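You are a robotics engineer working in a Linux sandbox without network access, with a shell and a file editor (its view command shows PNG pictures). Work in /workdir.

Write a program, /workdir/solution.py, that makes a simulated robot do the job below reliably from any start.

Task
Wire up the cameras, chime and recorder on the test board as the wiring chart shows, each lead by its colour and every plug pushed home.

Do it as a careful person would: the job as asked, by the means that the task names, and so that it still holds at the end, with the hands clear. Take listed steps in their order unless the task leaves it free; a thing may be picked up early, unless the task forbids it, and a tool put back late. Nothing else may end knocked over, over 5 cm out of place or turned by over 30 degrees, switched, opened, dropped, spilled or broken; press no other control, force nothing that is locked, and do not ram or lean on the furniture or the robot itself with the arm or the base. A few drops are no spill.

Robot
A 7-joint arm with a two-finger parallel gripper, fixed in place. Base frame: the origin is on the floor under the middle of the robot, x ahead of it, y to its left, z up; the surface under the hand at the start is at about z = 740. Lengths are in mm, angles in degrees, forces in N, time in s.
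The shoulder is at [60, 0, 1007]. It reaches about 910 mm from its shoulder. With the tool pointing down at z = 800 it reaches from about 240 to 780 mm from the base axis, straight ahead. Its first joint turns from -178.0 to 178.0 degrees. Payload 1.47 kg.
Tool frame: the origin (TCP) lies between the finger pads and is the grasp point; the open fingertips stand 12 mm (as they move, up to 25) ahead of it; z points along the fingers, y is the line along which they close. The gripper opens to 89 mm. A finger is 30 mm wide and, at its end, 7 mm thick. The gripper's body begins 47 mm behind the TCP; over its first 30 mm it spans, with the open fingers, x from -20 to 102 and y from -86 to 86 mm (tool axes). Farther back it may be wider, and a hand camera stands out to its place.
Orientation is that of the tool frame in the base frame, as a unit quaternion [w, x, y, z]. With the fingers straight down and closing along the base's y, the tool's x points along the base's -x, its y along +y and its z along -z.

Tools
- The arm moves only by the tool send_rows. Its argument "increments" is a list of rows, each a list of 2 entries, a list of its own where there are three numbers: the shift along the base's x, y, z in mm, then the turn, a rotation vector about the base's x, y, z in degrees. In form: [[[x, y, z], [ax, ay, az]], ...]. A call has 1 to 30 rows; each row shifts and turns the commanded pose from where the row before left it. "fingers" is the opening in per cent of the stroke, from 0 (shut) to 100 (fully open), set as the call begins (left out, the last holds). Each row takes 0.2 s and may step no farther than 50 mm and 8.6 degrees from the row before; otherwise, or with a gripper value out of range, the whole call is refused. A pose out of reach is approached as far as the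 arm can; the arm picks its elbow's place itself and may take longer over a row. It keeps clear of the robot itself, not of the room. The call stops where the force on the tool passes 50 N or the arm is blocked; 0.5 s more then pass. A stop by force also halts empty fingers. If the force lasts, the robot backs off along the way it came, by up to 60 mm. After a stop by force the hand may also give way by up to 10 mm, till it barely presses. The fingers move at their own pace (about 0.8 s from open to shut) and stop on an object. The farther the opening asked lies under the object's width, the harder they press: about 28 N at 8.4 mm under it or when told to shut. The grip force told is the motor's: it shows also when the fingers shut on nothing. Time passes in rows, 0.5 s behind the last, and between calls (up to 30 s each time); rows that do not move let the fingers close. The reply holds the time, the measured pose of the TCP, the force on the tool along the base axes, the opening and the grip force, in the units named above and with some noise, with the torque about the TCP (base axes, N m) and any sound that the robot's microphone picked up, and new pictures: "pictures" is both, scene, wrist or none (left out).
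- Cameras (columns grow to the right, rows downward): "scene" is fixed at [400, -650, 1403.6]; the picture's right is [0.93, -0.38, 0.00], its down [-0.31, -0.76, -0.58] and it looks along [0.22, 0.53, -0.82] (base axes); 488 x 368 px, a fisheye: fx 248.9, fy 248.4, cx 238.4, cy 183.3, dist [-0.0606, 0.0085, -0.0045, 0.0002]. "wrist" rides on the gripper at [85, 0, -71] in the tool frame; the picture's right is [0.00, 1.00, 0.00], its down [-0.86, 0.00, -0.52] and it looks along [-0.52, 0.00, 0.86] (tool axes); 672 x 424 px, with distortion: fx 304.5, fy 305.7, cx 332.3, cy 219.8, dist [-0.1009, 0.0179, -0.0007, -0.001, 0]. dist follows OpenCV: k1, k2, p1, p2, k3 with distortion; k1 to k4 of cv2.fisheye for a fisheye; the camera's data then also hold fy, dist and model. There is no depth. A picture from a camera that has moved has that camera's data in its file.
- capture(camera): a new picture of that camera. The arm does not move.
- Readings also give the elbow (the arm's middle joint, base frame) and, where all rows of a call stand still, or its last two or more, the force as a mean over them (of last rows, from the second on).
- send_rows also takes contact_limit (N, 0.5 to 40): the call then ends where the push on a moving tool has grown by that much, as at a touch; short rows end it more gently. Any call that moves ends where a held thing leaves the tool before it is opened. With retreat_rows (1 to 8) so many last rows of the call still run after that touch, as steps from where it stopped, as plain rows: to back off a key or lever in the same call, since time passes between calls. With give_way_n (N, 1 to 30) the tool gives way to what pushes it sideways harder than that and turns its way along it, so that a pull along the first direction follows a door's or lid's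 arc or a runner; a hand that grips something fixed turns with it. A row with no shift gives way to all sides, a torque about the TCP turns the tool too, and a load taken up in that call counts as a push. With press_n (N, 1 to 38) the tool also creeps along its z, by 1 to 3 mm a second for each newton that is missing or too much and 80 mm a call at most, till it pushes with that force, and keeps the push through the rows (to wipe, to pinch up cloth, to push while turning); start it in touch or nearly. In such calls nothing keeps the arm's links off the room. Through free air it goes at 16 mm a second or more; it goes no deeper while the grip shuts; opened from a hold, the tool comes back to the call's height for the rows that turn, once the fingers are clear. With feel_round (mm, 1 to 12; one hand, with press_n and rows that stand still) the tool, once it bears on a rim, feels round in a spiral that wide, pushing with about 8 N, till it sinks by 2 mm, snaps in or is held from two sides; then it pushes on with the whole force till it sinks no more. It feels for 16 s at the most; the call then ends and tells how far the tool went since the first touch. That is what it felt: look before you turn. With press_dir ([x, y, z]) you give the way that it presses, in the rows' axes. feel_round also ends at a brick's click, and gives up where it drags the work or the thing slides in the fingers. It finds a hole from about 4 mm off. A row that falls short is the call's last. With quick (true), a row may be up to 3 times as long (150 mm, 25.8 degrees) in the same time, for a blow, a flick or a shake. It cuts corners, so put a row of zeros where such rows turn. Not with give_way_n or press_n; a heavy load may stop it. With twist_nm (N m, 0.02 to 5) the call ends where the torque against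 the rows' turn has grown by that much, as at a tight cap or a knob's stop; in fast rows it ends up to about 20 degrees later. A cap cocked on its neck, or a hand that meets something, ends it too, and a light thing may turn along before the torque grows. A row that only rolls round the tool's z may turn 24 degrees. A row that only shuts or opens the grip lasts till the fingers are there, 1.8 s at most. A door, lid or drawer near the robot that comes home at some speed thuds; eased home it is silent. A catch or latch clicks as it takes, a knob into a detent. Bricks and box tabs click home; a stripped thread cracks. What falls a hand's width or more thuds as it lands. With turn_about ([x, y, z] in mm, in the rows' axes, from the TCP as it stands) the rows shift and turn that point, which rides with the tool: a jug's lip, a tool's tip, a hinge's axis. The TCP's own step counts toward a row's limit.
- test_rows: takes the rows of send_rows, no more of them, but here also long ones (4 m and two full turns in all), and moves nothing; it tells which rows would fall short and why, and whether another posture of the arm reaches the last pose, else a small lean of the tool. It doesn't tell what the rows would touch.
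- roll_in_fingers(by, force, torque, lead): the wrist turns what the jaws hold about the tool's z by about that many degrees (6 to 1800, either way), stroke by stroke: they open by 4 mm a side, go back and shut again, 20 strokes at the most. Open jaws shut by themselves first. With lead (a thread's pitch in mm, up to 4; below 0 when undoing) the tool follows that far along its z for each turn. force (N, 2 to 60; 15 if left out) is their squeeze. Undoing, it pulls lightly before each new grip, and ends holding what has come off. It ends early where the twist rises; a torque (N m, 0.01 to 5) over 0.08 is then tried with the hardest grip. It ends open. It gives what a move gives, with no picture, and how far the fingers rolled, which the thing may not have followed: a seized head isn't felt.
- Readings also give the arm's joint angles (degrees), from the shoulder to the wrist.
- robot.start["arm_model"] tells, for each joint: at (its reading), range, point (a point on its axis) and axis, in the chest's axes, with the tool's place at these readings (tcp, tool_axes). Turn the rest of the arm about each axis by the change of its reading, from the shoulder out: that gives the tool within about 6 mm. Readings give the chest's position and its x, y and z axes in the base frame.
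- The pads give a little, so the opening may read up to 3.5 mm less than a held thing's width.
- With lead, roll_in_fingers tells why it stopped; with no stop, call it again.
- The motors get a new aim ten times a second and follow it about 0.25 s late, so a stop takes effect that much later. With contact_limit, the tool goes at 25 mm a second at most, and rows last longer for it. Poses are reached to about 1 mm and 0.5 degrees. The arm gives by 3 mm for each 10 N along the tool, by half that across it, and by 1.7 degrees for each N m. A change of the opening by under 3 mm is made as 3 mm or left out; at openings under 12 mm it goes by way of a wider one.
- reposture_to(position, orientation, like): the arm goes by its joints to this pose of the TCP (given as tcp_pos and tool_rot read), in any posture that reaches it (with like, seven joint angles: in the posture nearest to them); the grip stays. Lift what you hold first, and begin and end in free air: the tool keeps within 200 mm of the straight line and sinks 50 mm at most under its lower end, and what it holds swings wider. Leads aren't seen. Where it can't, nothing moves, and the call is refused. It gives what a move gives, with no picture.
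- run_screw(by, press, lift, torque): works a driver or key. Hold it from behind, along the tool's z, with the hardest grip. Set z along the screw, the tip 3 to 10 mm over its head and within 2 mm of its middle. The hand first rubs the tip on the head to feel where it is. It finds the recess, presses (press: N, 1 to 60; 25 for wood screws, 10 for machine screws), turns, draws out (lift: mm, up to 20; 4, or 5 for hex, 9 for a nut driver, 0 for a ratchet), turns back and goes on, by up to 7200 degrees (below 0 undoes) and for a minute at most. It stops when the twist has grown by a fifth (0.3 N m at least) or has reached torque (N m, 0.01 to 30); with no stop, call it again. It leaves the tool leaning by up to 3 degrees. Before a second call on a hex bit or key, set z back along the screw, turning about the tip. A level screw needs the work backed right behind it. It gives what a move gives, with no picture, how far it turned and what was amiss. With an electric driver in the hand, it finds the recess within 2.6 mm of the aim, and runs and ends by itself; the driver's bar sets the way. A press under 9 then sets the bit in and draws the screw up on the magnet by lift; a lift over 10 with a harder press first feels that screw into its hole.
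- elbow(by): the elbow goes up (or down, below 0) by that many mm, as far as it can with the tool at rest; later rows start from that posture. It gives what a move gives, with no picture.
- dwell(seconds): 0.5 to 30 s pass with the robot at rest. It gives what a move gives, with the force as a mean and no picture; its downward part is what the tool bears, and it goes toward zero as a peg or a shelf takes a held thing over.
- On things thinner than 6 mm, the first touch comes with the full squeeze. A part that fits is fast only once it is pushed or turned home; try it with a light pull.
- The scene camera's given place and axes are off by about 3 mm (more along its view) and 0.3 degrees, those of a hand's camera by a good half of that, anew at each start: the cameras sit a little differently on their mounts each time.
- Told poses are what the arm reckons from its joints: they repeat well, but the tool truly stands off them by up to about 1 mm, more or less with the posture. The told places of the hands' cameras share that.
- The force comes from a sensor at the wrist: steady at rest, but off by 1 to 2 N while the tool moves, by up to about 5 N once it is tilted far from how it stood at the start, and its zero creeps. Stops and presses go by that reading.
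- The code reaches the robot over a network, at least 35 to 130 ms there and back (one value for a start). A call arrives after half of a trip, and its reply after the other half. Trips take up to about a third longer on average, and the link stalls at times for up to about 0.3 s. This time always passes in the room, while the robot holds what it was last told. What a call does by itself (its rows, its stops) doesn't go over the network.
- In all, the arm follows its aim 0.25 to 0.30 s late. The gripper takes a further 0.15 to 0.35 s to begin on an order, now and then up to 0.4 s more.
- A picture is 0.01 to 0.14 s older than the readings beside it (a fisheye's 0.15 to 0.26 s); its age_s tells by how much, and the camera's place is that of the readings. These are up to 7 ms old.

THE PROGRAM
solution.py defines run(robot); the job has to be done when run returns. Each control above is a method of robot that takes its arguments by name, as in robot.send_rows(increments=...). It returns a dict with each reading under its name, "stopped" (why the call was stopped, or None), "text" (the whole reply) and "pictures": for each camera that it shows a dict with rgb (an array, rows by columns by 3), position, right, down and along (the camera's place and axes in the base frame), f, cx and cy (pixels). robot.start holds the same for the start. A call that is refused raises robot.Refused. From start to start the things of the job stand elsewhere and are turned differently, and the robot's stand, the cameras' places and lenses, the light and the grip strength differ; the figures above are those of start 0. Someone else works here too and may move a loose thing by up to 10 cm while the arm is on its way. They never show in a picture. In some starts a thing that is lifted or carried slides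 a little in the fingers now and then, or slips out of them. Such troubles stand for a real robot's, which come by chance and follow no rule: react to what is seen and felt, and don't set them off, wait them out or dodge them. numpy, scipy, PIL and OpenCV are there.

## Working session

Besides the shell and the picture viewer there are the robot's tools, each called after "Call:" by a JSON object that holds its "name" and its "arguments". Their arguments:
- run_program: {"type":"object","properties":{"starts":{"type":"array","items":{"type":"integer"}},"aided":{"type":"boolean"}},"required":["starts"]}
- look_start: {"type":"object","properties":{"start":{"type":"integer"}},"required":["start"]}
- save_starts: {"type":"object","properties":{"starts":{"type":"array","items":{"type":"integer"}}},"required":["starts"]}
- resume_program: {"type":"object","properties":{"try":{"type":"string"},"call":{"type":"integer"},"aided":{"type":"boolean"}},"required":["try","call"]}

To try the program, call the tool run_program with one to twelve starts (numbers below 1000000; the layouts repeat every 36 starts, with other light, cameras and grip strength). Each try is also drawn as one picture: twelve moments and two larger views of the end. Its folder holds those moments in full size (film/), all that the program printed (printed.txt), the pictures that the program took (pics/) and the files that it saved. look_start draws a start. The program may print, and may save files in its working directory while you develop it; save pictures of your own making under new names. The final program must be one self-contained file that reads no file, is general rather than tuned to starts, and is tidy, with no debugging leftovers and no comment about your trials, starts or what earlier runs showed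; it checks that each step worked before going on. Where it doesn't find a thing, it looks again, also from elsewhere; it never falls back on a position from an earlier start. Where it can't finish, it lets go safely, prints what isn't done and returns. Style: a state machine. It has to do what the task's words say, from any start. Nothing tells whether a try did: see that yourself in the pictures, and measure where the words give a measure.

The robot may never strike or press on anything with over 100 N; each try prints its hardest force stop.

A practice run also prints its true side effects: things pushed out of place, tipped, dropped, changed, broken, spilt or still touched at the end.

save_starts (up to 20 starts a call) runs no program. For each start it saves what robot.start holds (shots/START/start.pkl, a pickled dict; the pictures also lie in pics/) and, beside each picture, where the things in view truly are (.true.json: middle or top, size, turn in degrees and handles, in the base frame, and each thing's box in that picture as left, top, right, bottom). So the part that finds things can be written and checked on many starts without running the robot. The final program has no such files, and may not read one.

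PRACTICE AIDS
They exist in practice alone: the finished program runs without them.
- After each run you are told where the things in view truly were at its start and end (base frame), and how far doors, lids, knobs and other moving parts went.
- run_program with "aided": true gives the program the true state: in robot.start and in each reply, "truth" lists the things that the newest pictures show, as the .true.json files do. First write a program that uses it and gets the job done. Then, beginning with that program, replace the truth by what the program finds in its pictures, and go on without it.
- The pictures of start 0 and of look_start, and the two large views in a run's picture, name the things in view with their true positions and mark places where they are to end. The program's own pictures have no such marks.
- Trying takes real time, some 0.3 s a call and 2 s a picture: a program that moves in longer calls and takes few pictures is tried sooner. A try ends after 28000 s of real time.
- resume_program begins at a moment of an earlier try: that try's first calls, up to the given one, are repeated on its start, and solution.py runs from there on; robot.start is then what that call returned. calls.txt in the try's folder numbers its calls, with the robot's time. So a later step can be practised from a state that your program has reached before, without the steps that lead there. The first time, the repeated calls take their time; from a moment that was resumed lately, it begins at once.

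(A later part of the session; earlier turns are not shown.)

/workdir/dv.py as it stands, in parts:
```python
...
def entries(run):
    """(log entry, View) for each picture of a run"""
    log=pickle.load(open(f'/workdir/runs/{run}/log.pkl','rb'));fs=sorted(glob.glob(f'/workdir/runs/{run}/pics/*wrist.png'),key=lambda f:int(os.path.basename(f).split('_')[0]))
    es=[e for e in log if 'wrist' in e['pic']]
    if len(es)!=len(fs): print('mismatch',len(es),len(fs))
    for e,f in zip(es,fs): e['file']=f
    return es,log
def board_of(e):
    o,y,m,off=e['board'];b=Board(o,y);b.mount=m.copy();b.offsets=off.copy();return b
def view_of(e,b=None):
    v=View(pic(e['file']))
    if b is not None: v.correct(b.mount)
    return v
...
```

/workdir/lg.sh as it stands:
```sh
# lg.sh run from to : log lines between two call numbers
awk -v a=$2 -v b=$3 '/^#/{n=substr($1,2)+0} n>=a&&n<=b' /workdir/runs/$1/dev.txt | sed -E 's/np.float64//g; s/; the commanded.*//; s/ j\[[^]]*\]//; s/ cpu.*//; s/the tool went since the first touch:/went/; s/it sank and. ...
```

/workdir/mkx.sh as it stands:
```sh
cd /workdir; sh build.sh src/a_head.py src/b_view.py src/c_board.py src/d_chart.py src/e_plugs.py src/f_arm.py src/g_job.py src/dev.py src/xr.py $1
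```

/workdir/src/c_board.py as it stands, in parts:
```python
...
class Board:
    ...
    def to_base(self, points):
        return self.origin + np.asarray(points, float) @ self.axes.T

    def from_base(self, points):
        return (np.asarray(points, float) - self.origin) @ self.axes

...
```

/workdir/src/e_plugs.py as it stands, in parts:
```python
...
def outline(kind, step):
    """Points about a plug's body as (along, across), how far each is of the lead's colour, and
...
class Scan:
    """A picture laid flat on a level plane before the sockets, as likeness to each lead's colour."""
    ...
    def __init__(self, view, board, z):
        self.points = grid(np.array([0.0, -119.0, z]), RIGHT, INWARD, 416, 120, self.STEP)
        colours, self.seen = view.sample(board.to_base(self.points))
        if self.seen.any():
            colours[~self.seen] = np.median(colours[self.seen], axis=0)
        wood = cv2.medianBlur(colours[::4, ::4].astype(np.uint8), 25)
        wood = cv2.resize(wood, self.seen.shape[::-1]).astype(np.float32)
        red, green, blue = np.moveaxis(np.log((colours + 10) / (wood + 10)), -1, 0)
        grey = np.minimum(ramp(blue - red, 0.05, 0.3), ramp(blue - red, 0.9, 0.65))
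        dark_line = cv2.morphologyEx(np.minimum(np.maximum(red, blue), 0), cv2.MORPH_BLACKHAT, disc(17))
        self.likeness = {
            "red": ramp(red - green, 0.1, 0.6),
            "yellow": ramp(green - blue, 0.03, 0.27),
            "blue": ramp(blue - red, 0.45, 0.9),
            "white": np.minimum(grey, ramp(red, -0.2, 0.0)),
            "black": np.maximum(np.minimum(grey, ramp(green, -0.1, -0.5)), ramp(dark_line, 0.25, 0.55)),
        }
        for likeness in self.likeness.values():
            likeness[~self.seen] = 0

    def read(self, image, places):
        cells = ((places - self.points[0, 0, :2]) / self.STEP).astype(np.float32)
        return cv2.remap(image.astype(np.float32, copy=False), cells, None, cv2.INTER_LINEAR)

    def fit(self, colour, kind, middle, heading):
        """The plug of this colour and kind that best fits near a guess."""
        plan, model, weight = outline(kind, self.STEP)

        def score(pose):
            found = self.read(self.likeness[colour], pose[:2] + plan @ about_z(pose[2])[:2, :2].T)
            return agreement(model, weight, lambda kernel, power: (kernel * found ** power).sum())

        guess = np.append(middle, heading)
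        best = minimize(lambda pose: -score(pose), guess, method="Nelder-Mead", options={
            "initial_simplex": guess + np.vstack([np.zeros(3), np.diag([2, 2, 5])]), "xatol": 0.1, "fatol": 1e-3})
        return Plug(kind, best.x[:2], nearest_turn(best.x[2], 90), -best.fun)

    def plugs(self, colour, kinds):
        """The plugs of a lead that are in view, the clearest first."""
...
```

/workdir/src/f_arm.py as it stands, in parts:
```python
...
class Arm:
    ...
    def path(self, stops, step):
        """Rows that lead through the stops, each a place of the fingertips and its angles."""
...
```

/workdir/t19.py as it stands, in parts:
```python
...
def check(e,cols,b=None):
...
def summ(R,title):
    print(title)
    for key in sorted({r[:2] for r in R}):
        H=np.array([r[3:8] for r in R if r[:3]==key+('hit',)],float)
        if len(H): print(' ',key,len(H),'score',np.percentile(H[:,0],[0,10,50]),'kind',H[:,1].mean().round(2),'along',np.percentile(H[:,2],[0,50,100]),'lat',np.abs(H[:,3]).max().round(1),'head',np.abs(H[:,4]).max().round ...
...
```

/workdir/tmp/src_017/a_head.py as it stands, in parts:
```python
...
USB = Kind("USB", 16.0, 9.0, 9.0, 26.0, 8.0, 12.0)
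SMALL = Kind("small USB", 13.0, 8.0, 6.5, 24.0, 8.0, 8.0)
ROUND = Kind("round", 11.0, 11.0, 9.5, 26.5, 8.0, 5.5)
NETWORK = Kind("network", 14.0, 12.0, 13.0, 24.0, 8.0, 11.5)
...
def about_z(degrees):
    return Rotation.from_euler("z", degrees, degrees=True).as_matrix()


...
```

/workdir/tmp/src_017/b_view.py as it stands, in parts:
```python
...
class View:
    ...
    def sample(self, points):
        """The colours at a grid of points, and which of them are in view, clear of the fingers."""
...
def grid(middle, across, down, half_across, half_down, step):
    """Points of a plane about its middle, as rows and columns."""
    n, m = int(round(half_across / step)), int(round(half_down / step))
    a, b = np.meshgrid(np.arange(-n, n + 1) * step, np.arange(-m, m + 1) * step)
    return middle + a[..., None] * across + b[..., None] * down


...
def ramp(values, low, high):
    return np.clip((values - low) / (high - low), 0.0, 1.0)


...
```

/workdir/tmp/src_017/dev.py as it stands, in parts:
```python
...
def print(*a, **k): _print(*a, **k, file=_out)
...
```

View /workdir/tmp/a.png

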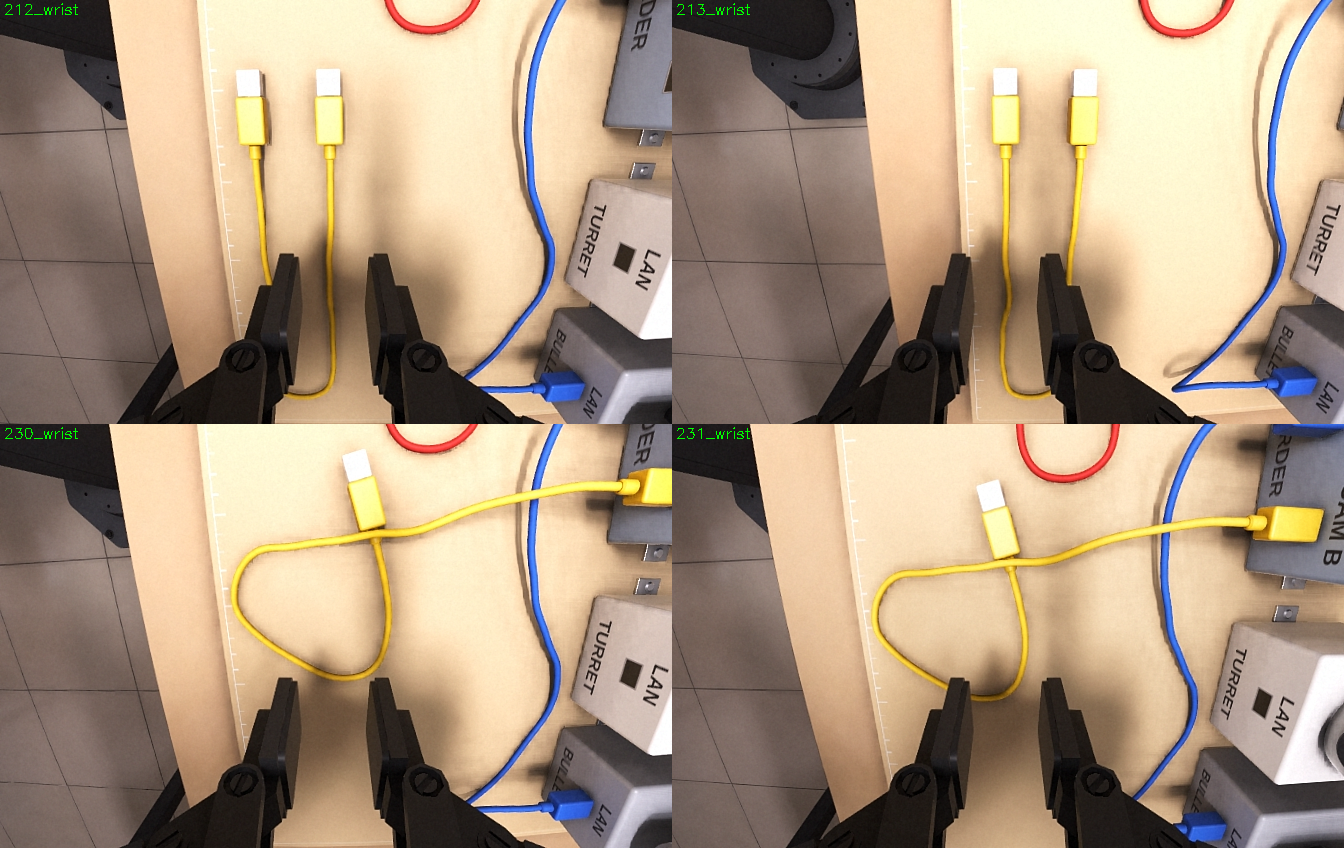

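```bash
cd /workdir && cat dv.py; cat t19.py; cat t30.py
```

```text
import pickle,json,glob,os,time,sys
def load(*parts):
    return ''.join(open(f'/workdir/src/{p}.py').read() for p in parts)
exec(load(*[p for p in ('a_head','b_view','c_board','d_chart','e_plugs') if os.path.exists(f'/workdir/src/{p}.py')]))
np.set_printoptions(precision=2,suppress=True,linewidth=200)
def pic(f):
    d=json.load(open(f[:-4]+'.json'));d['rgb']=cv2.imread(f)[...,::-1];return d
def entries(run):
    """(log entry, View) for each picture of a run"""
    log=pickle.load(open(f'/workdir/runs/{run}/log.pkl','rb'));fs=sorted(glob.glob(f'/workdir/runs/{run}/pics/*wrist.png'),key=lambda f:int(os.path.basename(f).split('_')[0]))
    es=[e for e in log if 'wrist' in e['pic']]
    if len(es)!=len(fs): print('mismatch',len(es),len(fs))
    for e,f in zip(es,fs): e['file']=f
    return es,log
def board_of(e):
    o,y,m,off=e['board'];b=Board(o,y);b.mount=m.copy();b.offsets=off.copy();return b
def view_of(e,b=None):
    v=View(pic(e['file']))
    if b is not None: v.correct(b.mount)
    return v
def tool_of(e,b):
    w,x,y,z=e['tool_rot'];R=b.axes.T@Rotation.from_quat([x,y,z,w]).as_matrix()
    return b.from_base(e['tcp_pos'])+25*R[:,2],R
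from t18 import *
KINDS={'red':(USB,ROUND),'black':(USB,SMALL),'white':(USB,SMALL),'blue':(NETWORK,),'yellow':(NETWORK,)}
def check(e,cols,b=None):
    b=b or board_of(e);v=view_of(e,b);cam=b.from_base(v.place);S=Scan(v,b,5);T=plugs_of(e,b);out=[]
    for col in cols:
        P=S.plugs(col,KINDS[col]);used=set()
        for c,k,q,h,_ in T:
            if c!=col or q[2]>15: continue
            m=q[:2]+way(h)[:2]*((k.boot-k.nose)/2)
            pl,_,_=outline(k,2);vis=S.read(S.seen,m+pl@about_z(h)[:2,:2].T).mean()
            near=[i for i,p in enumerate(P) if np.linalg.norm(p.middle-m)<10]
            used|=set(near)
            if near:
                p=P[near[0]];d=about_z(-h)[:2,:2]@(p.middle-m)
                out.append((col,k.name,'hit',p.score,p.kind is k,*d,(p.heading-h+180)%360-180,np.linalg.norm(m-cam[:2]),vis,e['file']))
            elif vis>0.97: out.append((col,k.name,'miss',0,0,0,0,0,np.linalg.norm(m-cam[:2]),vis,e['file']))
        for i,p in enumerate(P):
            if i not in used: out.append((col,p.kind.name,'false',p.score,0,*p.middle,p.heading,0,0,e['file']))
    return out
def summ(R,title):
    print(title)
    for key in sorted({r[:2] for r in R}):
        H=np.array([r[3:8] for r in R if r[:3]==key+('hit',)],float)
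        if len(H): print(' ',key,len(H),'score',np.percentile(H[:,0],[0,10,50]),'kind',H[:,1].mean().round(2),'along',np.percentile(H[:,2],[0,50,100]),'lat',np.abs(H[:,3]).max().round(1),'head',np.abs(H[:,4]).max().round(1),'miss',sum(r[:3]==key+('miss',) for r in R))
def job(run):
    es,log=entries(run);A=[];B=[]
    for i,e in enumerate(es):
        if e['gripper_width']<20 or 'board' not in e: continue
        b=board_of(e);tip,Rr=tool_of(e,b)
        if e.get('lead') and 50<tip[2]<65: A+=check(e,[e['lead'][0].split()[0]])
        if tip[2]>320 and e['n']>10 and not e.get('lead'): B+=check(e,list(KINDS),board_of(es[i+8]))
    return A,B
if __name__=='__main__':
    from multiprocessing import Pool
    O=Pool(2).map(job,sys.argv[1:] or RUNS);A=sum([o[0] for o in O],[]);B=sum([o[1] for o in O],[])
    pickle.dump((A,B),open('tmp/t19.pkl','wb'))
    summ([r for r in A if r[2]!='false' and r[8]<20],'hover near');summ([r for r in A if r[2]!='false' and r[8]>=20 and r[9]>.97],'hover far');summ([r for r in B if r[2]!='false' and r[9]>.97],'overview')
    for r in sorted([r for r in A+B if r[2]=='false'],key=lambda r:-r[3])[:12]: print(r[:2],np.round(r[3:8],2),r[-1][13:])
from dv import *
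import sys,re
res=[]
KINDS={k.name:k for k in (USB,SMALL,ROUND,NETWORK)}
for d in sorted(glob.glob('runs/01[78]_*')):
    run=os.path.basename(d);es,log=entries(run);E={e['n']:e for e in es};L={e['n']:e for e in log};n=None
    lines=open(d+'/dev.txt').read().replace('np.float64','').split('\n')
    for i,l in enumerate(lines):
        if l.startswith('== hover -> GRASP'):
            n=int(lines[i-1].split()[0][1:]);name,mid,h,sc=eval(l.split('plug=')[1].split(' tilt')[0]);colour=l.split()[4]
            m=[x for x in lines[i+1:i+5] if 'grasp' in x and x.startswith('#')]
            if len(m)<3: continue
            g=L[int(m[1].split()[0][1:])];b=board_of(g);F,R=tool_of(g,b);T=F[2]-15*np.sqrt(1-R[2,2]**2)
            e=E[n];b=board_of(e);scan=Scan(view_of(e,b),b,5.0);k=KINDS[name]
            plan=grid(np.array([k.body/2-17.5,0]),*np.eye(2),16,22,0.5);zone=np.abs(plan[...,1])>k.width/2+3
            P=np.array(mid)+plan@about_z(h)[:2,:2].T
            a={"x":100*scan.crowded(Plug(k,np.array(mid),h,sc)),"area":float((scan.read(scan.clutter(),P)*zone).sum()*0.25)}
            res.append((run,n,colour,round(T,1),L[int(m[2].split()[0][1:])]['gripper_width']-k.width,a))
pickle.dump(res,open('tmp/clutter.pkl','wb'))
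for r in res:
    if 6<r[5]['area']<45 or (r[3]>1.8 and r[5]['area']<45): print(r[0],r[1],r[2],'T',r[3],r[5])
print(len(res))
```

```bash
cd /workdir && cat t18.py | head -20; cat > t31.py <<'E'
from dv import *
# likeness maps: t31.py run n colour ...
rows=[]
args=sys.argv[1:]
for run,n,col in zip(args[::3],args[1::3],args[2::3]):
    es,log=entries(run);e={x['n']:x for x in es}[int(n)];b=board_of(e);v=view_of(e,b);S=Scan(v,b,5.)
    cam=b.from_base(v.place);c=((cam[:2]-S.points[0,0,:2])/.5).astype(int)
    sl=np.s_[max(0,c[1]-130):max(0,c[1]-130)+260,max(0,c[0]-130):max(0,c[0]-130)+260]
    rgb=v.sample(b.to_base(S.points))[0][sl]
    pad=lambda a:np.pad(a,((0,260-a.shape[0]),(0,260-a.shape[1]),(0,0)))
    rows.append(np.vstack([pad(rgb[::-1]),pad(np.dstack([S.likeness[col][sl][::-1]*255]*3))]))
    kinds={'red':(USB,ROUND),'black':(USB,SMALL),'white':(USB,SMALL)}.get(col,(NETWORK,))
    print(run,n,[(p.kind.name,p.middle.round(1).tolist(),round(float(p.heading),1),round(float(p.score),2)) for p in S.plugs(col,kinds)])
cv2.imwrite('tmp/a.png',np.hstack(rows)[...,::-1].astype(np.uint8))
E
python t31.py 021_start10 173 yellow 021_start10 174 yellow 021_start10 190 yellow 021_start10 191 yellow 021_start10 156 blue
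```

```text
from dv import *
KIND={'small usb':SMALL,'usb':USB,'round':ROUND,'network':NETWORK}
def plugs_of(e,b):
    out=[]
    for t in e.get('truth') or []:
        if t['name'].endswith('plug'):
            w=t['name'].split();q=b.from_base(t['centre'])
            out.append((w[0],KIND[' '.join(w[1:-1])],q,(t['yaw']+90-b.yaw-90)%180+90 if t.get('yaw') is not None else None,t.get('tilt')))
    return out
RUNS=[os.path.basename(d) for d in sorted(glob.glob('runs/01[023]_*')) if not d.endswith('start10')]
if __name__=='__main__':
  S={}
  for run in RUNS:
    es,log=entries(run)
    for e in es:
        if not e.get('lead') or e['gripper_width']<20: continue
        b=board_of(e);v=view_of(e,b);cam=b.from_base(v.place)
        if cam[2]<140 or cam[2]>200: continue
        for col,k,q,h,_ in plugs_of(e,b):
            if q[2]>15 or np.linalg.norm((q-cam)[:2])>50: continue
021_start10 173 [('network', [167.9, -199.9], 182.4, 0.75), ('network', [170.5, -158.7], 181.0, 0.74), ('network', [235.7, -7.8], 187.7, 0.68), ('network', [226.8, -158.3], -0.1, 0.66)]
021_start10 174 [('network', [168.0, -157.5], 178.6, 0.82), ('network', [167.7, -198.9], 180.4, 0.78), ('network', [226.8, -198.8], -0.3, 0.64), ('network', [226.7, -157.8], 0.7, 0.63)]
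021_start10 190 [('network', [155.0, -138.5], 194.4, 0.76), ('network', [136.5, -10.8], 98.5, 0.69), ('network', [232.7, -7.3], 187.8, 0.67), ('network', [234.9, -184.2], 46.2, 0.64)]
021_start10 191 [('network', [140.5, -10.5], 94.3, 0.69), ('network', [235.3, -6.8], 186.6, 0.68), ('network', [213.2, -125.8], 10.3, 0.64), ('network', [228.2, -194.0], 37.8, 0.63)]
021_start10 156 [('network', [147.8, -122.7], 152.7, 0.91), ('network', [127.7, -61.0], 170.5, 0.62), ('network', [277.9, -105.4], -86.1, 0.6)]
```

View /workdir/tmp/a.png

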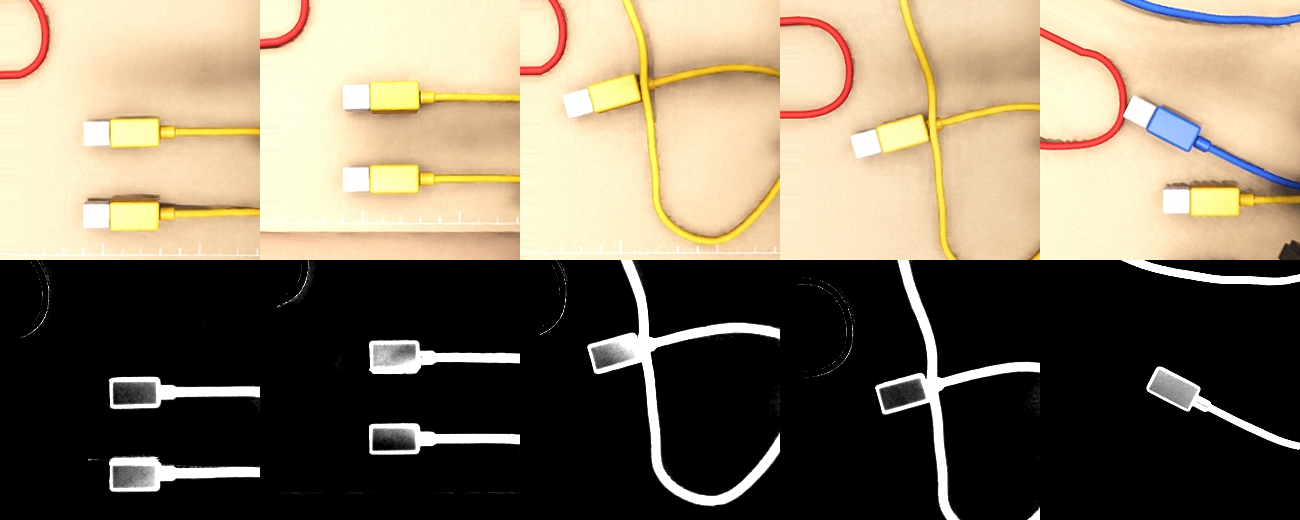

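```bash
cd /workdir && cat > t32.py <<'E'
from dv import *
import re
KINDS={k.name:k for k in (USB,SMALL,ROUND,NETWORK)}
for d in sorted(glob.glob('runs/021_*')):
    run=os.path.basename(d);es,log=entries(run);E={e['n']:e for e in es}
    lines=open(d+'/dev.txt').read().replace('np.float64','').split('\n');done=set()
    for i,l in enumerate(lines):
        if l.startswith('== hover -> GRASP'):
            n=int(lines[i-1].split()[0][1:]);name,mid,h,sc=eval(l.split('plug=')[1].split(' tilt')[0]);colour=l.split()[4]
            if colour!=sys.argv[1] or colour in done: continue
            done.add(colour)
            e=E[n];b=board_of(e);v=view_of(e,b);k=KINDS[name]
            def col(c,ha,hb):
                P=np.array(mid)+grid(np.array(c),*np.eye(2),ha,hb,.5)@about_z(h)[:2,:2].T
                return np.median(v.sample(b.to_base(np.dstack([P,np.full(P.shape[:2],5.)])))[0].reshape(-1,3),0)
            t,w,c,no=col([0,0],8,3),col([0,17],12,3),col([-30,0],5,1),col([k.body/2+k.nose/2,0],2,2)
            r=np.log((t+10)/(w+10));rc=np.log((c+10)/(w+10))
            print(run[4:].ljust(8),sc,'top',t,'wood',w,'rel',r,'cable',c,'nose',no)
E
python t32.py yellow; python t32.py blue | cut -c1-100
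```

```text
start0   0.91 top [222.37 190.87  88.06] wood [178.04 146.19 115.57] rel [ 0.21  0.25 -0.25] cable [203.9  160.74  34.2 ] nose [227.23 221.53 230.85]
start10  0.78 top [254.82 254.89 179.86] wood [254.65 234.36 193.96] rel [ 0.    0.08 -0.07] cable [255.   242.52  71.79] nose [254.78 254.73 254.87]
start16  0.9 top [231.77 203.94  97.84] wood [186.04 158.97 126.82] rel [ 0.21  0.24 -0.24] cable [215.69 176.49  39.85] nose [236.87 233.71 239.46]
start17  0.91 top [253.65 236.05 128.48] wood [219.02 197.54 159.01] rel [ 0.14  0.17 -0.2 ] cable [245.96 217.15  58.26] nose [254.39 254.93 254.91]
start2   0.91 top [171.01 147.18  56.64] wood [131.86 112.2   85.56] rel [ 0.24  0.25 -0.36] cable [157.58 128.23  24.83] nose [175.96 179.6  185.59]
start22  0.9 top [225.88 200.54  86.4 ] wood [185.58 164.77 132.15] rel [ 0.19  0.19 -0.39] cable [212.34 179.42  42.93] nose [227.27 231.17 238.11]
start24  0.91 top [220.95 189.03  78.02] wood [179.07 150.43 115.94] rel [ 0.2   0.22 -0.36] cable [202.04 161.17  33.88] nose [230.61 226.81 233.15]
start25  0.91 top [162.79 130.63  49.32] wood [124.15  95.84  69.18] rel [ 0.25  0.28 -0.29] cable [142.37 104.91  19.69] nose [171.59 164.04 165.22]
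start3   0.91 top [213.22 195.6  102.66] wood [173.74 156.05 133.97] rel [ 0.19  0.21 -0.25] cable [196.71 169.1   43.57] nose [219.52 224.04 232.5 ]
start32  0.9 top [254.76 225.52 106.56] wood [210.07 180.15 143.11] rel [ 0.18  0.21 -0.27] cable [244.55 201.5   46.37] nose [254.93 254.91 254.98]
start35  0.91 top [246.73 232.61 143.81] wood [213.2  194.15 170.1 ] rel [ 0.14  0.17 -0.16] cable [231.56 201.89  51.69] nose [251.85 254.41 254.7 ]
start4   0.9 top [242.33 233.82 136.84] wood [205.3  191.49 160.86] rel [ 0.16  0.19 -0.15] cable [225.88 203.54  52.96] nose [249.53 254.68 254.99]
start0   0.95 top [ 95.04 124.96 219.31] wood [191.35 157.76 126.59] rel [-0.65 -0.22  0.52] cable [
start10  0.92 top [151.79 186.77 254.5 ] wood [250.71 222.07 185.25] rel [-0.48 -0.17  0.3 ] cable [
start16  0.95 top [ 81.19 113.77 197.87] wood [170.69 145.96 117.87] rel [-0.68 -0.23  0.49] cable [
start17  0.96 top [116.12 164.7  254.92] wood [231.8  209.92 171.39] rel [-0.65 -0.23  0.38] cable [
start2   0.95 top [ 55.88  82.58 156.  ] wood [127.26 109.    84.12] rel [-0.73 -0.25  0.57] cable [
start22  0.95 top [ 76.44 115.73 209.16] wood [173.8  153.83 125.99] rel [-0.75 -0.26  0.48] cable [
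start24  0.95 top [ 87.48 121.16 210.63] wood [187.92 158.88 124.71] rel [-0.71 -0.25  0.49] cable [
start25  0.95 top [ 65.67  85.62 153.84] wood [140.55 109.81  81.95] rel [-0.69 -0.23  0.58] cable [
start3   0.96 top [ 75.7  111.46 196.72] wood [158.1  142.66 124.66] rel [-0.67 -0.23  0.43] cable [
start32  0.95 top [ 92.53 128.48 220.23] wood [191.63 164.43 132.09] rel [-0.68 -0.23  0.48] cable [
start35  0.94 top [112.13 153.5  239.65] wood [205.25 187.86 167.02] rel [-0.57 -0.19  0.34] cable [
start4   0.95 top [ 91.57 132.88 215.01] wood [176.48 165.32 141.14] rel [-0.61 -0.2   0.4 ] cable [
```

```bash
cd /workdir && cat > t33.py <<'E'
# regression of plug finding on hover pictures: t33.py [colour]
from t19 import *
def job(run):
    es,log=entries(run);A=[]
    for e in es:
        if 'board' not in e or not e['tag'] or not e['tag'][0].startswith('hover'): continue
        if e['lead'][0] in COLS: A+=check(e,[e['lead'][0]])
    return A
COLS=sys.argv[1].split(',')
if __name__=='__main__':
    from multiprocessing import Pool
    runs=[os.path.basename(d) for p in sys.argv[2:] for d in sorted(glob.glob(f'runs/{p}'))]
    A=sum(Pool(2).map(job,runs),[])
    summ([r for r in A if r[2]!='false' and r[8]<20],'hover near');summ([r for r in A if r[2]!='false' and r[8]>=20 and r[9]>.97],'hover far')
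    print('low');
    for r in sorted([r for r in A if r[2]!='false' and r[9]>.97 and r[8]<70],key=lambda r:r[3])[:8]: print(r[:3],np.round(r[3:9],2),r[-1][13:])
    print('false')
    for r in sorted([r for r in A if r[2]=='false' and r[6]<-30],key=lambda r:-r[3])[:6]: print(r[:2],np.round(r[3:8],2),r[-1][13:])
E
time python t33.py yellow '021_*' '017_*'
```

```text
hover near
  ('yellow', 'network') 88 score [0.73 0.77 0.89] kind 1.0 along [-2.86 -0.04  1.45] lat 1.6 head 2.1 miss 4
hover far
  ('yellow', 'network') 34 score [0.71 0.75 0.86] kind 1.0 along [-5.45 -0.04  1.42] lat 2.7 head 3.8 miss 0
low
('yellow', 'network', 'miss') [0.   0.   0.   0.   0.   4.14] /021_start10/pics/231_wrist.png
('yellow', 'network', 'miss') [0.   0.   0.   0.   0.   1.18] /021_start10/pics/240_wrist.png
('yellow', 'network', 'miss') [0.   0.   0.   0.   0.   3.28] /021_start10/pics/248_wrist.png
('yellow', 'network', 'miss') [0.   0.   0.   0.   0.   4.37] /021_start10/pics/256_wrist.png
('yellow', 'network', 'hit') [ 0.73  1.    0.46 -0.01 -0.77  1.53] /017_start22/pics/257_wrist.png
('yellow', 'network', 'hit') [ 0.73  1.    0.23 -0.14 -1.    2.87] /017_start22/pics/242_wrist.png
('yellow', 'network', 'hit') [ 0.74  1.   -2.86  0.36 -0.06  2.1 ] /021_start10/pics/212_wrist.png
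('yellow', 'network', 'hit') [ 0.74  1.   -0.09  0.53  0.15  6.24] /017_start10/pics/163_wrist.png
false
('yellow', 'network') [   0.71    0.    180.46 -197.78  182.51] /017_start24/pics/163_wrist.png
('yellow', 'network') [   0.71    0.    180.5  -197.15  182.09] /017_start35/pics/165_wrist.png
('yellow', 'network') [   0.71    0.    180.46 -199.26  182.57] /017_start22/pics/171_wrist.png
('yellow', 'network') [   0.71    0.    179.95 -197.78  182.53] /017_start34/pics/194_wrist.png
('yellow', 'network') [   0.67    0.    286.33 -124.5   -61.98] /017_start3/pics/204_wrist.png
('yellow', 'network') [   0.67    0.    228.27 -159.02   -1.57] /021_start17/pics/209_wrist.png
real	0m57.001s
user	1m47.659s
sys	0m1.745s
```

```bash
cd /workdir && python - <<'E'
p='src/e_plugs.py';s=open(p).read()
s=s.replace('''        for likeness in self.likeness.values():
            likeness[~self.seen] = 0
''','''        for likeness in self.likeness.values():
            likeness[~self.seen] = 0
            likeness[self.glare(likeness)] = 1

    def glare(self, likeness):
        """Small patches with a lead's colour all round them: plugs' tops that mirror the light."""
        _, labels, stats, _ = cv2.connectedComponentsWithStats((likeness < 0.6).astype(np.uint8), connectivity=4)
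        small = stats[:, cv2.CC_STAT_AREA] * self.STEP ** 2 < USB.body * USB.width
        return small[labels] & (labels > 0)
''')
s=s.replace('''"yellow": ramp(green - blue, 0.03, 0.27),''','''"yellow": ramp(1.5 * green - 0.5 * red - blue, 0.03, 0.25),''')
open(p,'w').write(s)
E
time python t33.py yellow '021_*' '017_*'; python t31.py 021_start10 173 yellow 021_start10 174 yellow 021_start10 190 yellow 021_start10 191 yellow 021_start35 178 yellow
```

```text
hover near
  ('yellow', 'network') 92 score [0.73 0.78 0.9 ] kind 1.0 along [-4.9  -0.02  1.45] lat 1.5 head 2.0 miss 0
hover far
  ('yellow', 'network') 34 score [0.72 0.8  0.87] kind 1.0 along [-4.8   0.06  1.4 ] lat 2.7 head 3.5 miss 0
low
('yellow', 'network', 'hit') [ 0.73  1.    0.46 -0.01 -0.77  1.53] /017_start22/pics/257_wrist.png
('yellow', 'network', 'hit') [ 0.73  1.    0.21 -0.16 -0.94  2.87] /017_start22/pics/242_wrist.png
('yellow', 'network', 'hit') [ 0.77  1.   -0.49 -0.32 -0.97 18.04] /017_start0/pics/371_wrist.png
('yellow', 'network', 'hit') [ 0.77  1.   -0.55  0.61 -0.95  0.4 ] /017_start0/pics/378_wrist.png
('yellow', 'network', 'hit') [ 0.77  1.   -0.83  0.75  2.03 17.35] /017_start0/pics/378_wrist.png
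('yellow', 'network', 'hit') [ 0.77  1.   -0.21  0.19  0.74  1.96] /017_start0/pics/371_wrist.png
('yellow', 'network', 'hit') [ 0.77  1.   -0.67 -0.62 -1.57 18.56] /017_start0/pics/357_wrist.png
('yellow', 'network', 'hit') [0.77 1.   0.19 0.53 0.36 3.28] /021_start10/pics/248_wrist.png
false
('yellow', 'network') [   0.72    0.    180.46 -197.74  182.45] /017_start24/pics/163_wrist.png
('yellow', 'network') [   0.71    0.    180.49 -197.1   181.83] /017_start35/pics/165_wrist.png
('yellow', 'network') [   0.71    0.    180.47 -199.24  182.5 ] /017_start22/pics/171_wrist.png
('yellow', 'network') [   0.7     0.    179.82 -198.18  183.53] /017_start34/pics/194_wrist.png
('yellow', 'network') [   0.67    0.    286.41 -124.46  -61.96] /017_start3/pics/204_wrist.png
('yellow', 'network') [   0.67    0.    229.36 -157.75   -0.19] /017_start3/pics/151_wrist.png
021_start10 173 [('network', [168.1, -158.7], 181.0, 0.89), ('network', [168.0, -199.9], 182.3, 0.84), ('network', [226.7, -157.6], 1.4, 0.63), ('network', [226.8, -198.0], 1.6, 0.63)]
021_start10 174 [('network', [167.8, -198.8], 180.2, 0.91), ('network', [167.9, -157.8], 179.7, 0.87), ('network', [226.7, -158.2], -0.1, 0.63), ('network', [226.8, -198.3], 0.7, 0.63)]
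021_start10 190 [('network', [154.4, -138.6], 194.5, 0.79), ('network', [136.2, -10.8], 99.2, 0.69), ('network', [234.9, -184.3], 46.2, 0.64), ('network', [230.8, -8.4], 185.5, 0.64)]
021_start10 191 [('network', [154.7, -139.3], 195.4, 0.79), ('network', [140.3, -10.5], 94.6, 0.68), ('network', [235.0, -8.0], 188.3, 0.67), ('network', [228.2, -194.1], 37.9, 0.63)]
real	1m17.426s
user	2m24.819s
sys	0m2.324s
Traceback (most recent call last):
  File "/workdir/t31.py", line 6, in <module>
    es,log=entries(run);e={x['n']:x for x in es}[int(n)];b=board_of(e);v=view_of(e,b);S=Scan(v,b,5.)
                          ~~~~~~~~~~~~~~~~~~~~~~^^^^^^^^
KeyError: 178
```

```bash
cd /workdir && cat >> t33.py <<'E'
    print('along')
    for r in sorted([r for r in A if r[2]=='hit' and r[9]>.9 and r[8]<20],key=lambda r:-abs(r[5]))[:4]: print(r[:3],np.round(r[3:10],2),r[-1][13:])
E
time python t33.py yellow,black,white,red,blue '021_*' '017_start[12]*'
```

```text
hover near
  ('black', 'USB') 18 score [0.95 0.95 0.95] kind 1.0 along [-1.24  0.34  2.07] lat 1.2 head 1.0 miss 0
  ('black', 'small USB') 23 score [0.93 0.95 0.95] kind 1.0 along [-1.11  0.02  1.29] lat 1.7 head 0.7 miss 0
  ('blue', 'network') 41 score [0.93 0.95 0.95] kind 1.0 along [-1.18  0.42  1.69] lat 1.3 head 0.7 miss 0
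  ('red', 'USB') 18 score [0.95 0.95 0.96] kind 1.0 along [-1.29  0.09  1.23] lat 1.4 head 0.6 miss 0
  ('red', 'round') 18 score [0.96 0.96 0.96] kind 1.0 along [-0.58  0.23  1.52] lat 1.5 head 0.5 miss 0
  ('white', 'USB') 18 score [0.92 0.92 0.93] kind 1.0 along [-1.59  0.12  1.37] lat 1.7 head 0.9 miss 0
  ('white', 'small USB') 18 score [0.93 0.93 0.94] kind 1.0 along [-1.48 -0.18  0.93] lat 1.7 head 0.8 miss 0
  ('yellow', 'network') 56 score [0.73 0.79 0.9 ] kind 1.0 along [-4.9   0.2   1.45] lat 1.5 head 1.2 miss 0
hover far
  ('black', 'small USB') 19 score [0.88 0.89 0.92] kind 0.84 along [-1.22  0.05  1.17] lat 2.0 head 0.9 miss 0
  ('blue', 'network') 25 score [0.92 0.93 0.94] kind 1.0 along [-0.59  0.51  1.55] lat 2.2 head 2.2 miss 0
  ('red', 'round') 18 score [0.94 0.95 0.96] kind 1.0 along [-1.15  0.27  1.75] lat 1.5 head 0.5 miss 0
  ('white', 'small USB') 36 score [0.74 0.84 0.88] kind 1.0 along [-1.81 -0.36  1.11] lat 1.9 head 1.2 miss 0
  ('yellow', 'network') 24 score [0.72 0.76 0.87] kind 1.0 along [-4.8   0.11  1.4 ] lat 2.7 head 3.5 miss 0
low
('yellow', 'network', 'hit') [ 0.73  1.    0.46 -0.01 -0.77  1.53] /017_start22/pics/257_wrist.png
('yellow', 'network', 'hit') [ 0.73  1.    0.21 -0.16 -0.94  2.87] /017_start22/pics/242_wrist.png
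('white', 'small USB', 'hit') [ 0.74  1.   -0.44 -0.32 -0.96 39.53] /021_start25/pics/131_wrist.png
('white', 'small USB', 'hit') [ 0.76  1.   -0.13  0.18 -0.68 38.11] /021_start10/pics/134_wrist.png
('yellow', 'network', 'hit') [0.77 1.   0.19 0.53 0.36 3.28] /021_start10/pics/248_wrist.png
('yellow', 'network', 'hit') [0.78 1.   0.04 0.58 0.33 1.18] /021_start10/pics/240_wrist.png
('yellow', 'network', 'hit') [0.78 1.   0.38 0.29 0.33 4.37] /021_start10/pics/256_wrist.png
('yellow', 'network', 'hit') [ 0.79  1.   -4.9   0.55  0.37  4.14] /021_start10/pics/231_wrist.png
false
('yellow', 'network') [   0.72    0.    180.46 -197.74  182.45] /017_start24/pics/163_wrist.png
('yellow', 'network') [   0.71    0.    180.47 -199.24  182.5 ] /017_start22/pics/171_wrist.png
('black', 'small USB') [   0.69    0.   -271.2   -79.75    0.1 ] /021_start10/pics/054_wrist.png
('white', 'small USB') [  0.69   0.   -68.28 -69.79 257.64] /017_start10/pics/204_wrist.png
('black', 'small USB') [   0.68    0.   -270.73  -77.79   -0.35] /021_start0/pics/053_wrist.png
('black', 'small USB') [   0.67    0.   -271.82  -77.9     1.6 ] /017_start10/pics/095_wrist.png
along
('yellow', 'network', 'hit') [ 0.79  1.   -4.9   0.55  0.37  4.14  1.  ] /021_start10/pics/231_wrist.png
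('black', 'USB', 'hit') [ 0.96  1.    2.07  0.24 -0.11  3.21  1.  ] /021_start32/pics/053_wrist.png
('blue', 'network', 'hit') [0.95 1.   1.69 0.2  0.1  1.88 1.  ] /017_start16/pics/081_wrist.png
('blue', 'network', 'hit') [ 0.95  1.    1.68 -0.02  0.59 19.13  1.  ] /021_start32/pics/197_wrist.png
real	3m20.911s
user	6m3.316s
sys	0m4.606s
```

```bash
cd /workdir && python - <<'E'
p='src/e_plugs.py';s=open(p).read()
s=s.replace('''        plan, model, weight = outline(kind, self.STEP)

        def score(pose):''','''        plan, model, weight = outline(kind, self.STEP)
        if colour not in ("black", "white"):
            weight = np.maximum(weight, 0.5)

        def score(pose):''')
open(p,'w').write(s)
E
time python t33.py yellow,red,blue '021_*' '017_start[02]*' '018_start[0-2]*'; cat t24.py
```

```text
hover near
  ('blue', 'network') 49 score [0.73 0.94 0.95] kind 1.0 along [-1.16  0.42  1.69] lat 2.3 head 0.9 miss 5
  ('red', 'USB') 21 score [0.94 0.96 0.96] kind 1.0 along [-1.23  0.04  1.83] lat 1.4 head 0.6 miss 0
  ('red', 'round') 21 score [0.96 0.96 0.96] kind 1.0 along [-0.57  0.15  1.53] lat 1.4 head 0.5 miss 0
  ('yellow', 'network') 74 score [0.73 0.79 0.91] kind 1.0 along [-1.18  0.08  1.97] lat 1.6 head 2.1 miss 0
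hover far
  ('blue', 'network') 30 score [0.75 0.93 0.94] kind 1.0 along [-0.59  0.48  1.56] lat 1.9 head 2.2 miss 3
  ('red', 'round') 21 score [0.95 0.96 0.96] kind 1.0 along [-1.13  0.39  1.13] lat 1.5 head 0.6 miss 0
  ('yellow', 'network') 28 score [0.74 0.78 0.88] kind 1.0 along [-2.62  0.14  2.56] lat 3.3 head 4.2 miss 0
low
('blue', 'network', 'miss') [ 0.    0.    0.    0.    0.   12.55] /017_start0/pics/121_wrist.png
('blue', 'network', 'miss') [ 0.    0.    0.    0.    0.   20.23] /017_start0/pics/140_wrist.png
('blue', 'network', 'miss') [ 0.    0.    0.    0.    0.   19.39] /017_start0/pics/158_wrist.png
('blue', 'network', 'miss') [ 0.    0.    0.    0.    0.   19.81] /017_start0/pics/175_wrist.png
('blue', 'network', 'miss') [ 0.    0.    0.    0.    0.   19.98] /017_start0/pics/193_wrist.png
('blue', 'network', 'miss') [ 0.    0.    0.    0.    0.   20.84] /017_start0/pics/211_wrist.png
('blue', 'network', 'miss') [ 0.    0.    0.    0.    0.   18.57] /017_start0/pics/228_wrist.png
('blue', 'network', 'miss') [ 0.   0.   0.   0.   0.  21.3] /017_start0/pics/246_wrist.png
false
('blue', 'network') [   0.85    0.    103.39 -183.26  164.94] /017_start0/pics/158_wrist.png
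('blue', 'network') [   0.84    0.    121.62 -182.51  154.98] /017_start0/pics/228_wrist.png
('blue', 'network') [   0.84    0.    103.69 -182.61  161.  ] /017_start0/pics/193_wrist.png
('yellow', 'network') [  0.78   0.   172.76 -99.76 179.63] /018_start16/pics/183_wrist.png
('blue', 'network') [   0.78    0.    145.15 -116.27  146.71] /017_start0/pics/246_wrist.png
('blue', 'network') [   0.77    0.    146.72 -117.56  154.55] /017_start0/pics/211_wrist.png
along
('yellow', 'network', 'hit') [0.93 1.   1.97 0.8  0.46 1.93 1.  ] /018_start16/pics/183_wrist.png
('red', 'USB', 'hit') [0.96 1.   1.83 0.84 0.4  1.87 1.  ] /018_start16/pics/098_wrist.png
('blue', 'network', 'hit') [ 0.96  1.    1.69  2.3   0.38 10.09  1.  ] /018_start16/pics/225_wrist.png
('blue', 'network', 'hit') [ 0.95  1.    1.68 -0.02  0.58 19.13  1.  ] /021_start32/pics/197_wrist.png
from t18 import *
COL='black white white black red red blue yellow yellow blue'.split()
def job(run):
    es,log=entries(run);out=[]
    for i,e in enumerate(es):
        if not e.get('lead') or e['gripper_width']<20: continue
        b=board_of(e);tip,R=tool_of(e,b)
        if not 70<tip[2]<80: continue
        v=view_of(e,b);S=Scan(v,b,SOCKET_Z);cam=b.from_base(v.place);T=plugs_of(e,b)
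        for si,so in enumerate(SOCKETS):
            if abs(so.u-cam[0])>72: continue
            k=so.kind;t=[q for c,kk,q,h,_ in T if c==COL[si] and kk is k and abs(q[0]-so.u)<6 and q[2]>25]
            p=S.fit(COL[si],k,[so.u,-k.body/2],90)
            g=(-(t[0][1]+(k.boot-k.nose)/2+k.body/2)) if t else None
            out.append((si,abs(so.u-cam[0])>10,g,p.score,p.middle[0]-b.socket(si)[0],-(p.middle[1]+k.body/2),p.heading-90,e['file']))
    return out
if __name__=='__main__':
    from multiprocessing import Pool
    R=sum(Pool(2).map(job,sys.argv[1:] or RUNS),[])
    for si in range(10):
      for ob in (0,1):
        A=np.array([r[2:7] for r in R if r[0]==si and r[1]==ob and r[2] is not None])
        N=[round(r[3],2) for r in R if r[0]==si and r[1]==ob and r[2] is None]
        if len(A): print(si,ob,len(A),'truegap',np.percentile(A[:,0],[0,50,100]),'score',np.percentile(A[:,1],[0,50]),'du',np.abs(A[:,2]).max().round(1),'gap',np.percentile(A[:,3],[0,50,100]),'h',np.abs(A[:,4]).max().round(1),'empty',max(N) if N else '')
        elif N: print(si,ob,'empty',max(N))
real	2m39.627s
user	4m49.851s
sys	0m4.194s
```

```bash
cd /workdir; python t24.py $(cd runs; ls -d 021_*) ; sh lg.sh 021_start0 138 170
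```

```text
0 0 12 truegap [-1.61 -0.5   0.06] score [0.88 0.93] du 1.2 gap [-1.17 -0.64 -0.25] h 1.6 empty 
0 1 12 truegap [-1.61 -0.38  0.06] score [0.91 0.93] du 1.1 gap [-0.94 -0.71  0.93] h 1.8 empty 0.33
1 0 12 truegap [-1.52 -0.68 -0.  ] score [0.92 0.93] du 0.9 gap [-0.3   0.26  0.77] h 0.6 empty 
1 1 12 truegap [-1.52 -0.68 -0.  ] score [0.87 0.92] du 1.4 gap [-0.26  0.21  1.28] h 2.1 empty 0.5
2 0 12 truegap [-0.67 -0.4   1.2 ] score [0.88 0.93] du 0.9 gap [-0.39  0.28  1.24] h 0.7 empty 
2 1 12 truegap [-0.67 -0.32  1.2 ] score [0.8  0.91] du 1.9 gap [-0.27  0.09  1.12] h 3.0 empty 0.48
3 0 12 truegap [-1.2  -0.54  0.01] score [0.88 0.92] du 0.7 gap [-1.26 -0.89 -0.29] h 0.2 empty 
3 1 36 truegap [-1.2  -0.53  0.01] score [0.63 0.83] du 3.1 gap [-1.28 -0.75  0.23] h 4.0 empty 0.31
4 0 12 truegap [-1.23 -0.39  0.34] score [0.94 0.96] du 0.9 gap [-1.2  -0.3   0.18] h 0.5 empty 
4 1 16 truegap [-1.23 -0.49  0.18] score [0.93 0.95] du 1.7 gap [-1.02 -0.35  0.22] h 2.4 empty 0.0
5 0 12 truegap [-1.35 -0.45  0.55] score [0.96 0.96] du 0.8 gap [-1.1  -0.91  0.55] h 0.6 empty 
5 1 24 truegap [-1.35 -0.41  0.55] score [0.95 0.96] du 1.2 gap [-1.09 -0.59  0.53] h 0.6 empty 0.05
6 0 12 truegap [-1.53 -0.29  0.74] score [0.94 0.96] du 1.2 gap [-1.22 -0.67  0.42] h 0.8 empty 0.0
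6 1 24 truegap [-1.53 -0.29  0.74] score [0.92 0.95] du 1.8 gap [-1.02 -0.68  0.41] h 2.9 empty 0.0
7 0 12 truegap [-1.22 -0.29  0.63] score [0.92 0.93] du 1.2 gap [-0.86 -0.54  0.84] h 0.7 empty 
7 1 12 truegap [-1.22 -0.29  0.63] score [0.9  0.92] du 0.9 gap [-0.85 -0.73  0.41] h 0.9 empty 0.56
8 0 11 truegap [-0.98 -0.54  0.8 ] score [0.93 0.93] du 0.9 gap [-0.83 -0.72 -0.25] h 0.8 empty 
8 1 11 truegap [-0.98 -0.54  0.8 ] score [0.87 0.88] du 1.3 gap [-0.91 -0.67 -0.15] h 1.4 empty 0.17
9 0 12 truegap [-1.32 -0.41  0.13] score [0.85 0.86] du 0.7 gap [-0.8  -0.73 -0.24] h 0.9 empty 
9 1 12 truegap [-1.32 -0.41  0.13] score [0.85 0.87] du 1.8 gap [-1.15 -0.97 -0.49] h 2.1 empty 0.0
#138 t336 grasp:837 F[174.9, -76.9, 61.2] A[179.8, 3.3, -0.2] w27.9 f[0, -1, 0]
#139 t338 grasp:838 F[173.9, -76.2, 15.6] A[179.9, 3.4, -0.2] w27.9 f[0, 0, 0]
#140 t341 grasp:839 F[173.8, -76.7, 0.6] A[180.0, 3.1, 0.2] w27.9 f[0, 0, 0] row 10: LIM
#141 t342 grasp:851 F[173.8, -76.5, 0.8] A[180.0, 3.0, 0.1] w14.0 f[0, 0, 0]
#142 t344 grasp:853 F[173.8, -76.9, 46.5] A[179.9, 3.1, 0.0] w14.0 f[1, 0, 0]
== grasp -> INSERT blue s6 gap=0.3 plug=('network', [167.8, -77.3], (180.0), (0.95)) tilt=3
#143 t347 insert:912 F[99.2, -100.0, 41.6] A[90.0, 2.9, -0.1] w14.0 f[0, 0, -1]
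#144 t350 insert:914 F[99.3, -33.3, 32.0] A[90.1, 2.9, -0.1] w14.0 f[0, 0, 0]
#145 t352 press:553 F[99.1, -24.1, 32.0] A[90.2, 2.5, -0.0] w14.0 f[0, -9, 3]
#146 t354 press:553 F[99.1, -23.4, 32.0] A[90.3, 2.6, -0.1] w14.0 f[-1, -16, 4]
#147 t355 press:553 F[99.2, -22.4, 32.0] A[89.9, 2.7, -0.0] w14.0 f[-1, -22, 6]
#148 t357 press:553 F[99.2, -21.9, 32.1] A[90.0, 2.5, -0.2] w14.0 f[0, -23, 5]
#149 t359 press:553 F[99.1, -21.2, 32.0] A[90.1, 2.6, -0.2] w14.0 f[0, -26, 5]
#150 t360 press:553 F[98.8, -21.6, 33.6] A[90.0, 4.2, -0.3] w14.0 f[2, -3, -12]
#151 t362 press:553 F[98.6, -21.7, 34.2] A[89.8, 3.3, -0.2] w14.0 f[1, 0, -9]
#152 t364 insert:918 F[98.3, -46.0, 37.3] A[89.9, 3.9, -0.5] w14.0 f[0, 0, -1]
#153 t365 insert:914 F[99.7, -33.7, 34.0] A[89.9, 3.2, -0.1] w14.0 f[0, 0, -1]
#154 t368 press:553 F[98.8, -21.9, 35.5] A[90.1, 2.1, -0.1] w14.0 f[0, -2, 0] went [5.5, 5.7, 1.5] row 3: sank
#155 t370 press:553 F[98.9, -21.9, 35.5] A[90.1, 2.0, -0.1] w14.0 f[0, -12, 4]
#156 t372 press:553 F[98.9, -21.4, 35.3] A[90.2, 2.9, -0.2] w14.0 f[0, -16, 4]
#157 t373 press:553 F[98.7, -17.1, 34.7] A[90.1, 3.3, -0.1] w14.0 f[0, -10, 0] heard: snap
#158 t375 press:553 F[98.6, -17.2, 34.7] A[90.1, 3.4, 0.1] w14.0 f[1, -2, -8]
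#159 t376 press:553 F[98.6, -17.2, 34.7] A[90.1, 3.4, 0.1] w14.0 f[0, 2, -5]
#160 t378 let_go:661 F[98.6, -17.2, 34.6] A[90.1, 3.4, 0.1] w27.9 f[0, 0, 0]
== insert -> CHECK blue s6 gap=0.3 plug=('network', [167.8, -77.3], (180.0), (0.95)) tilt=3
#161 t379 check:935 F[99.3, -23.7, 75.4] A[90.1, 3.3, -0.0] w27.9 f[0, 0, 0]
#162 t381 check:937 F[98.9, -85.5, 76.3] A[90.0, 11.8, -0.3] w27.9 f[0, -1, 0] PIC
== check -> SEARCH blue s6 gap=-0.7 plug=('network', [167.8, -77.3], (180.0), (0.95)) tilt=3
== search -> HOVER blue s6 gap=-0.7 plug=('network', [167.8, -118.3], (181.6), (0.93)) tilt=3
#163 t384 hover:787 F[231.6, -118.9, 60.8] A[179.8, 11.9, -0.0] w27.9 f[0, 0, 0] PIC
== hover -> SEARCH blue s6 gap=-0.7 plug=('network', [167.8, -118.3], (181.6), (0.93)) tilt=3
== search -> HOVER blue s6 gap=-0.7 plug=('network', [147.0, -121.3], (151.8), (0.95)) tilt=3
#164 t387 hover:787 F[203.1, -152.0, 60.6] A[151.7, 11.9, -0.0] w27.9 f[0, 0, 0] PIC
== hover -> GRASP blue s9 gap=-0.7 plug=('network', [147.6, -121.2], (151.1), (0.95)) tilt=3
#166 t390 grasp:837 F[152.2, -124.1, 60.0] A[151.1, 11.8, 0.1] w27.9 f[0, 0, 0]
#167 t392 grasp:838 F[152.0, -123.1, 18.1] A[151.2, 11.9, 0.0] w27.9 f[1, -1, 0]
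#168 t395 grasp:839 F[151.6, -123.7, 3.2] A[151.3, 11.8, 0.1] w27.9 f[0, -1, 0] row 11: LIM
#169 t396 grasp:851 F[151.6, -123.6, 3.2] A[151.2, 11.8, -0.0] w14.0 f[1, 0, 0]
#170 t398 grasp:853 F[151.5, -123.7, 48.5] A[151.2, 12.2, -0.2] w14.0 f[0, -1, 0]
== grasp -> INSERT blue s9 gap=-0.7 plug=('network', [147.6, -121.2], (151.1), (0.95)) tilt=12
```

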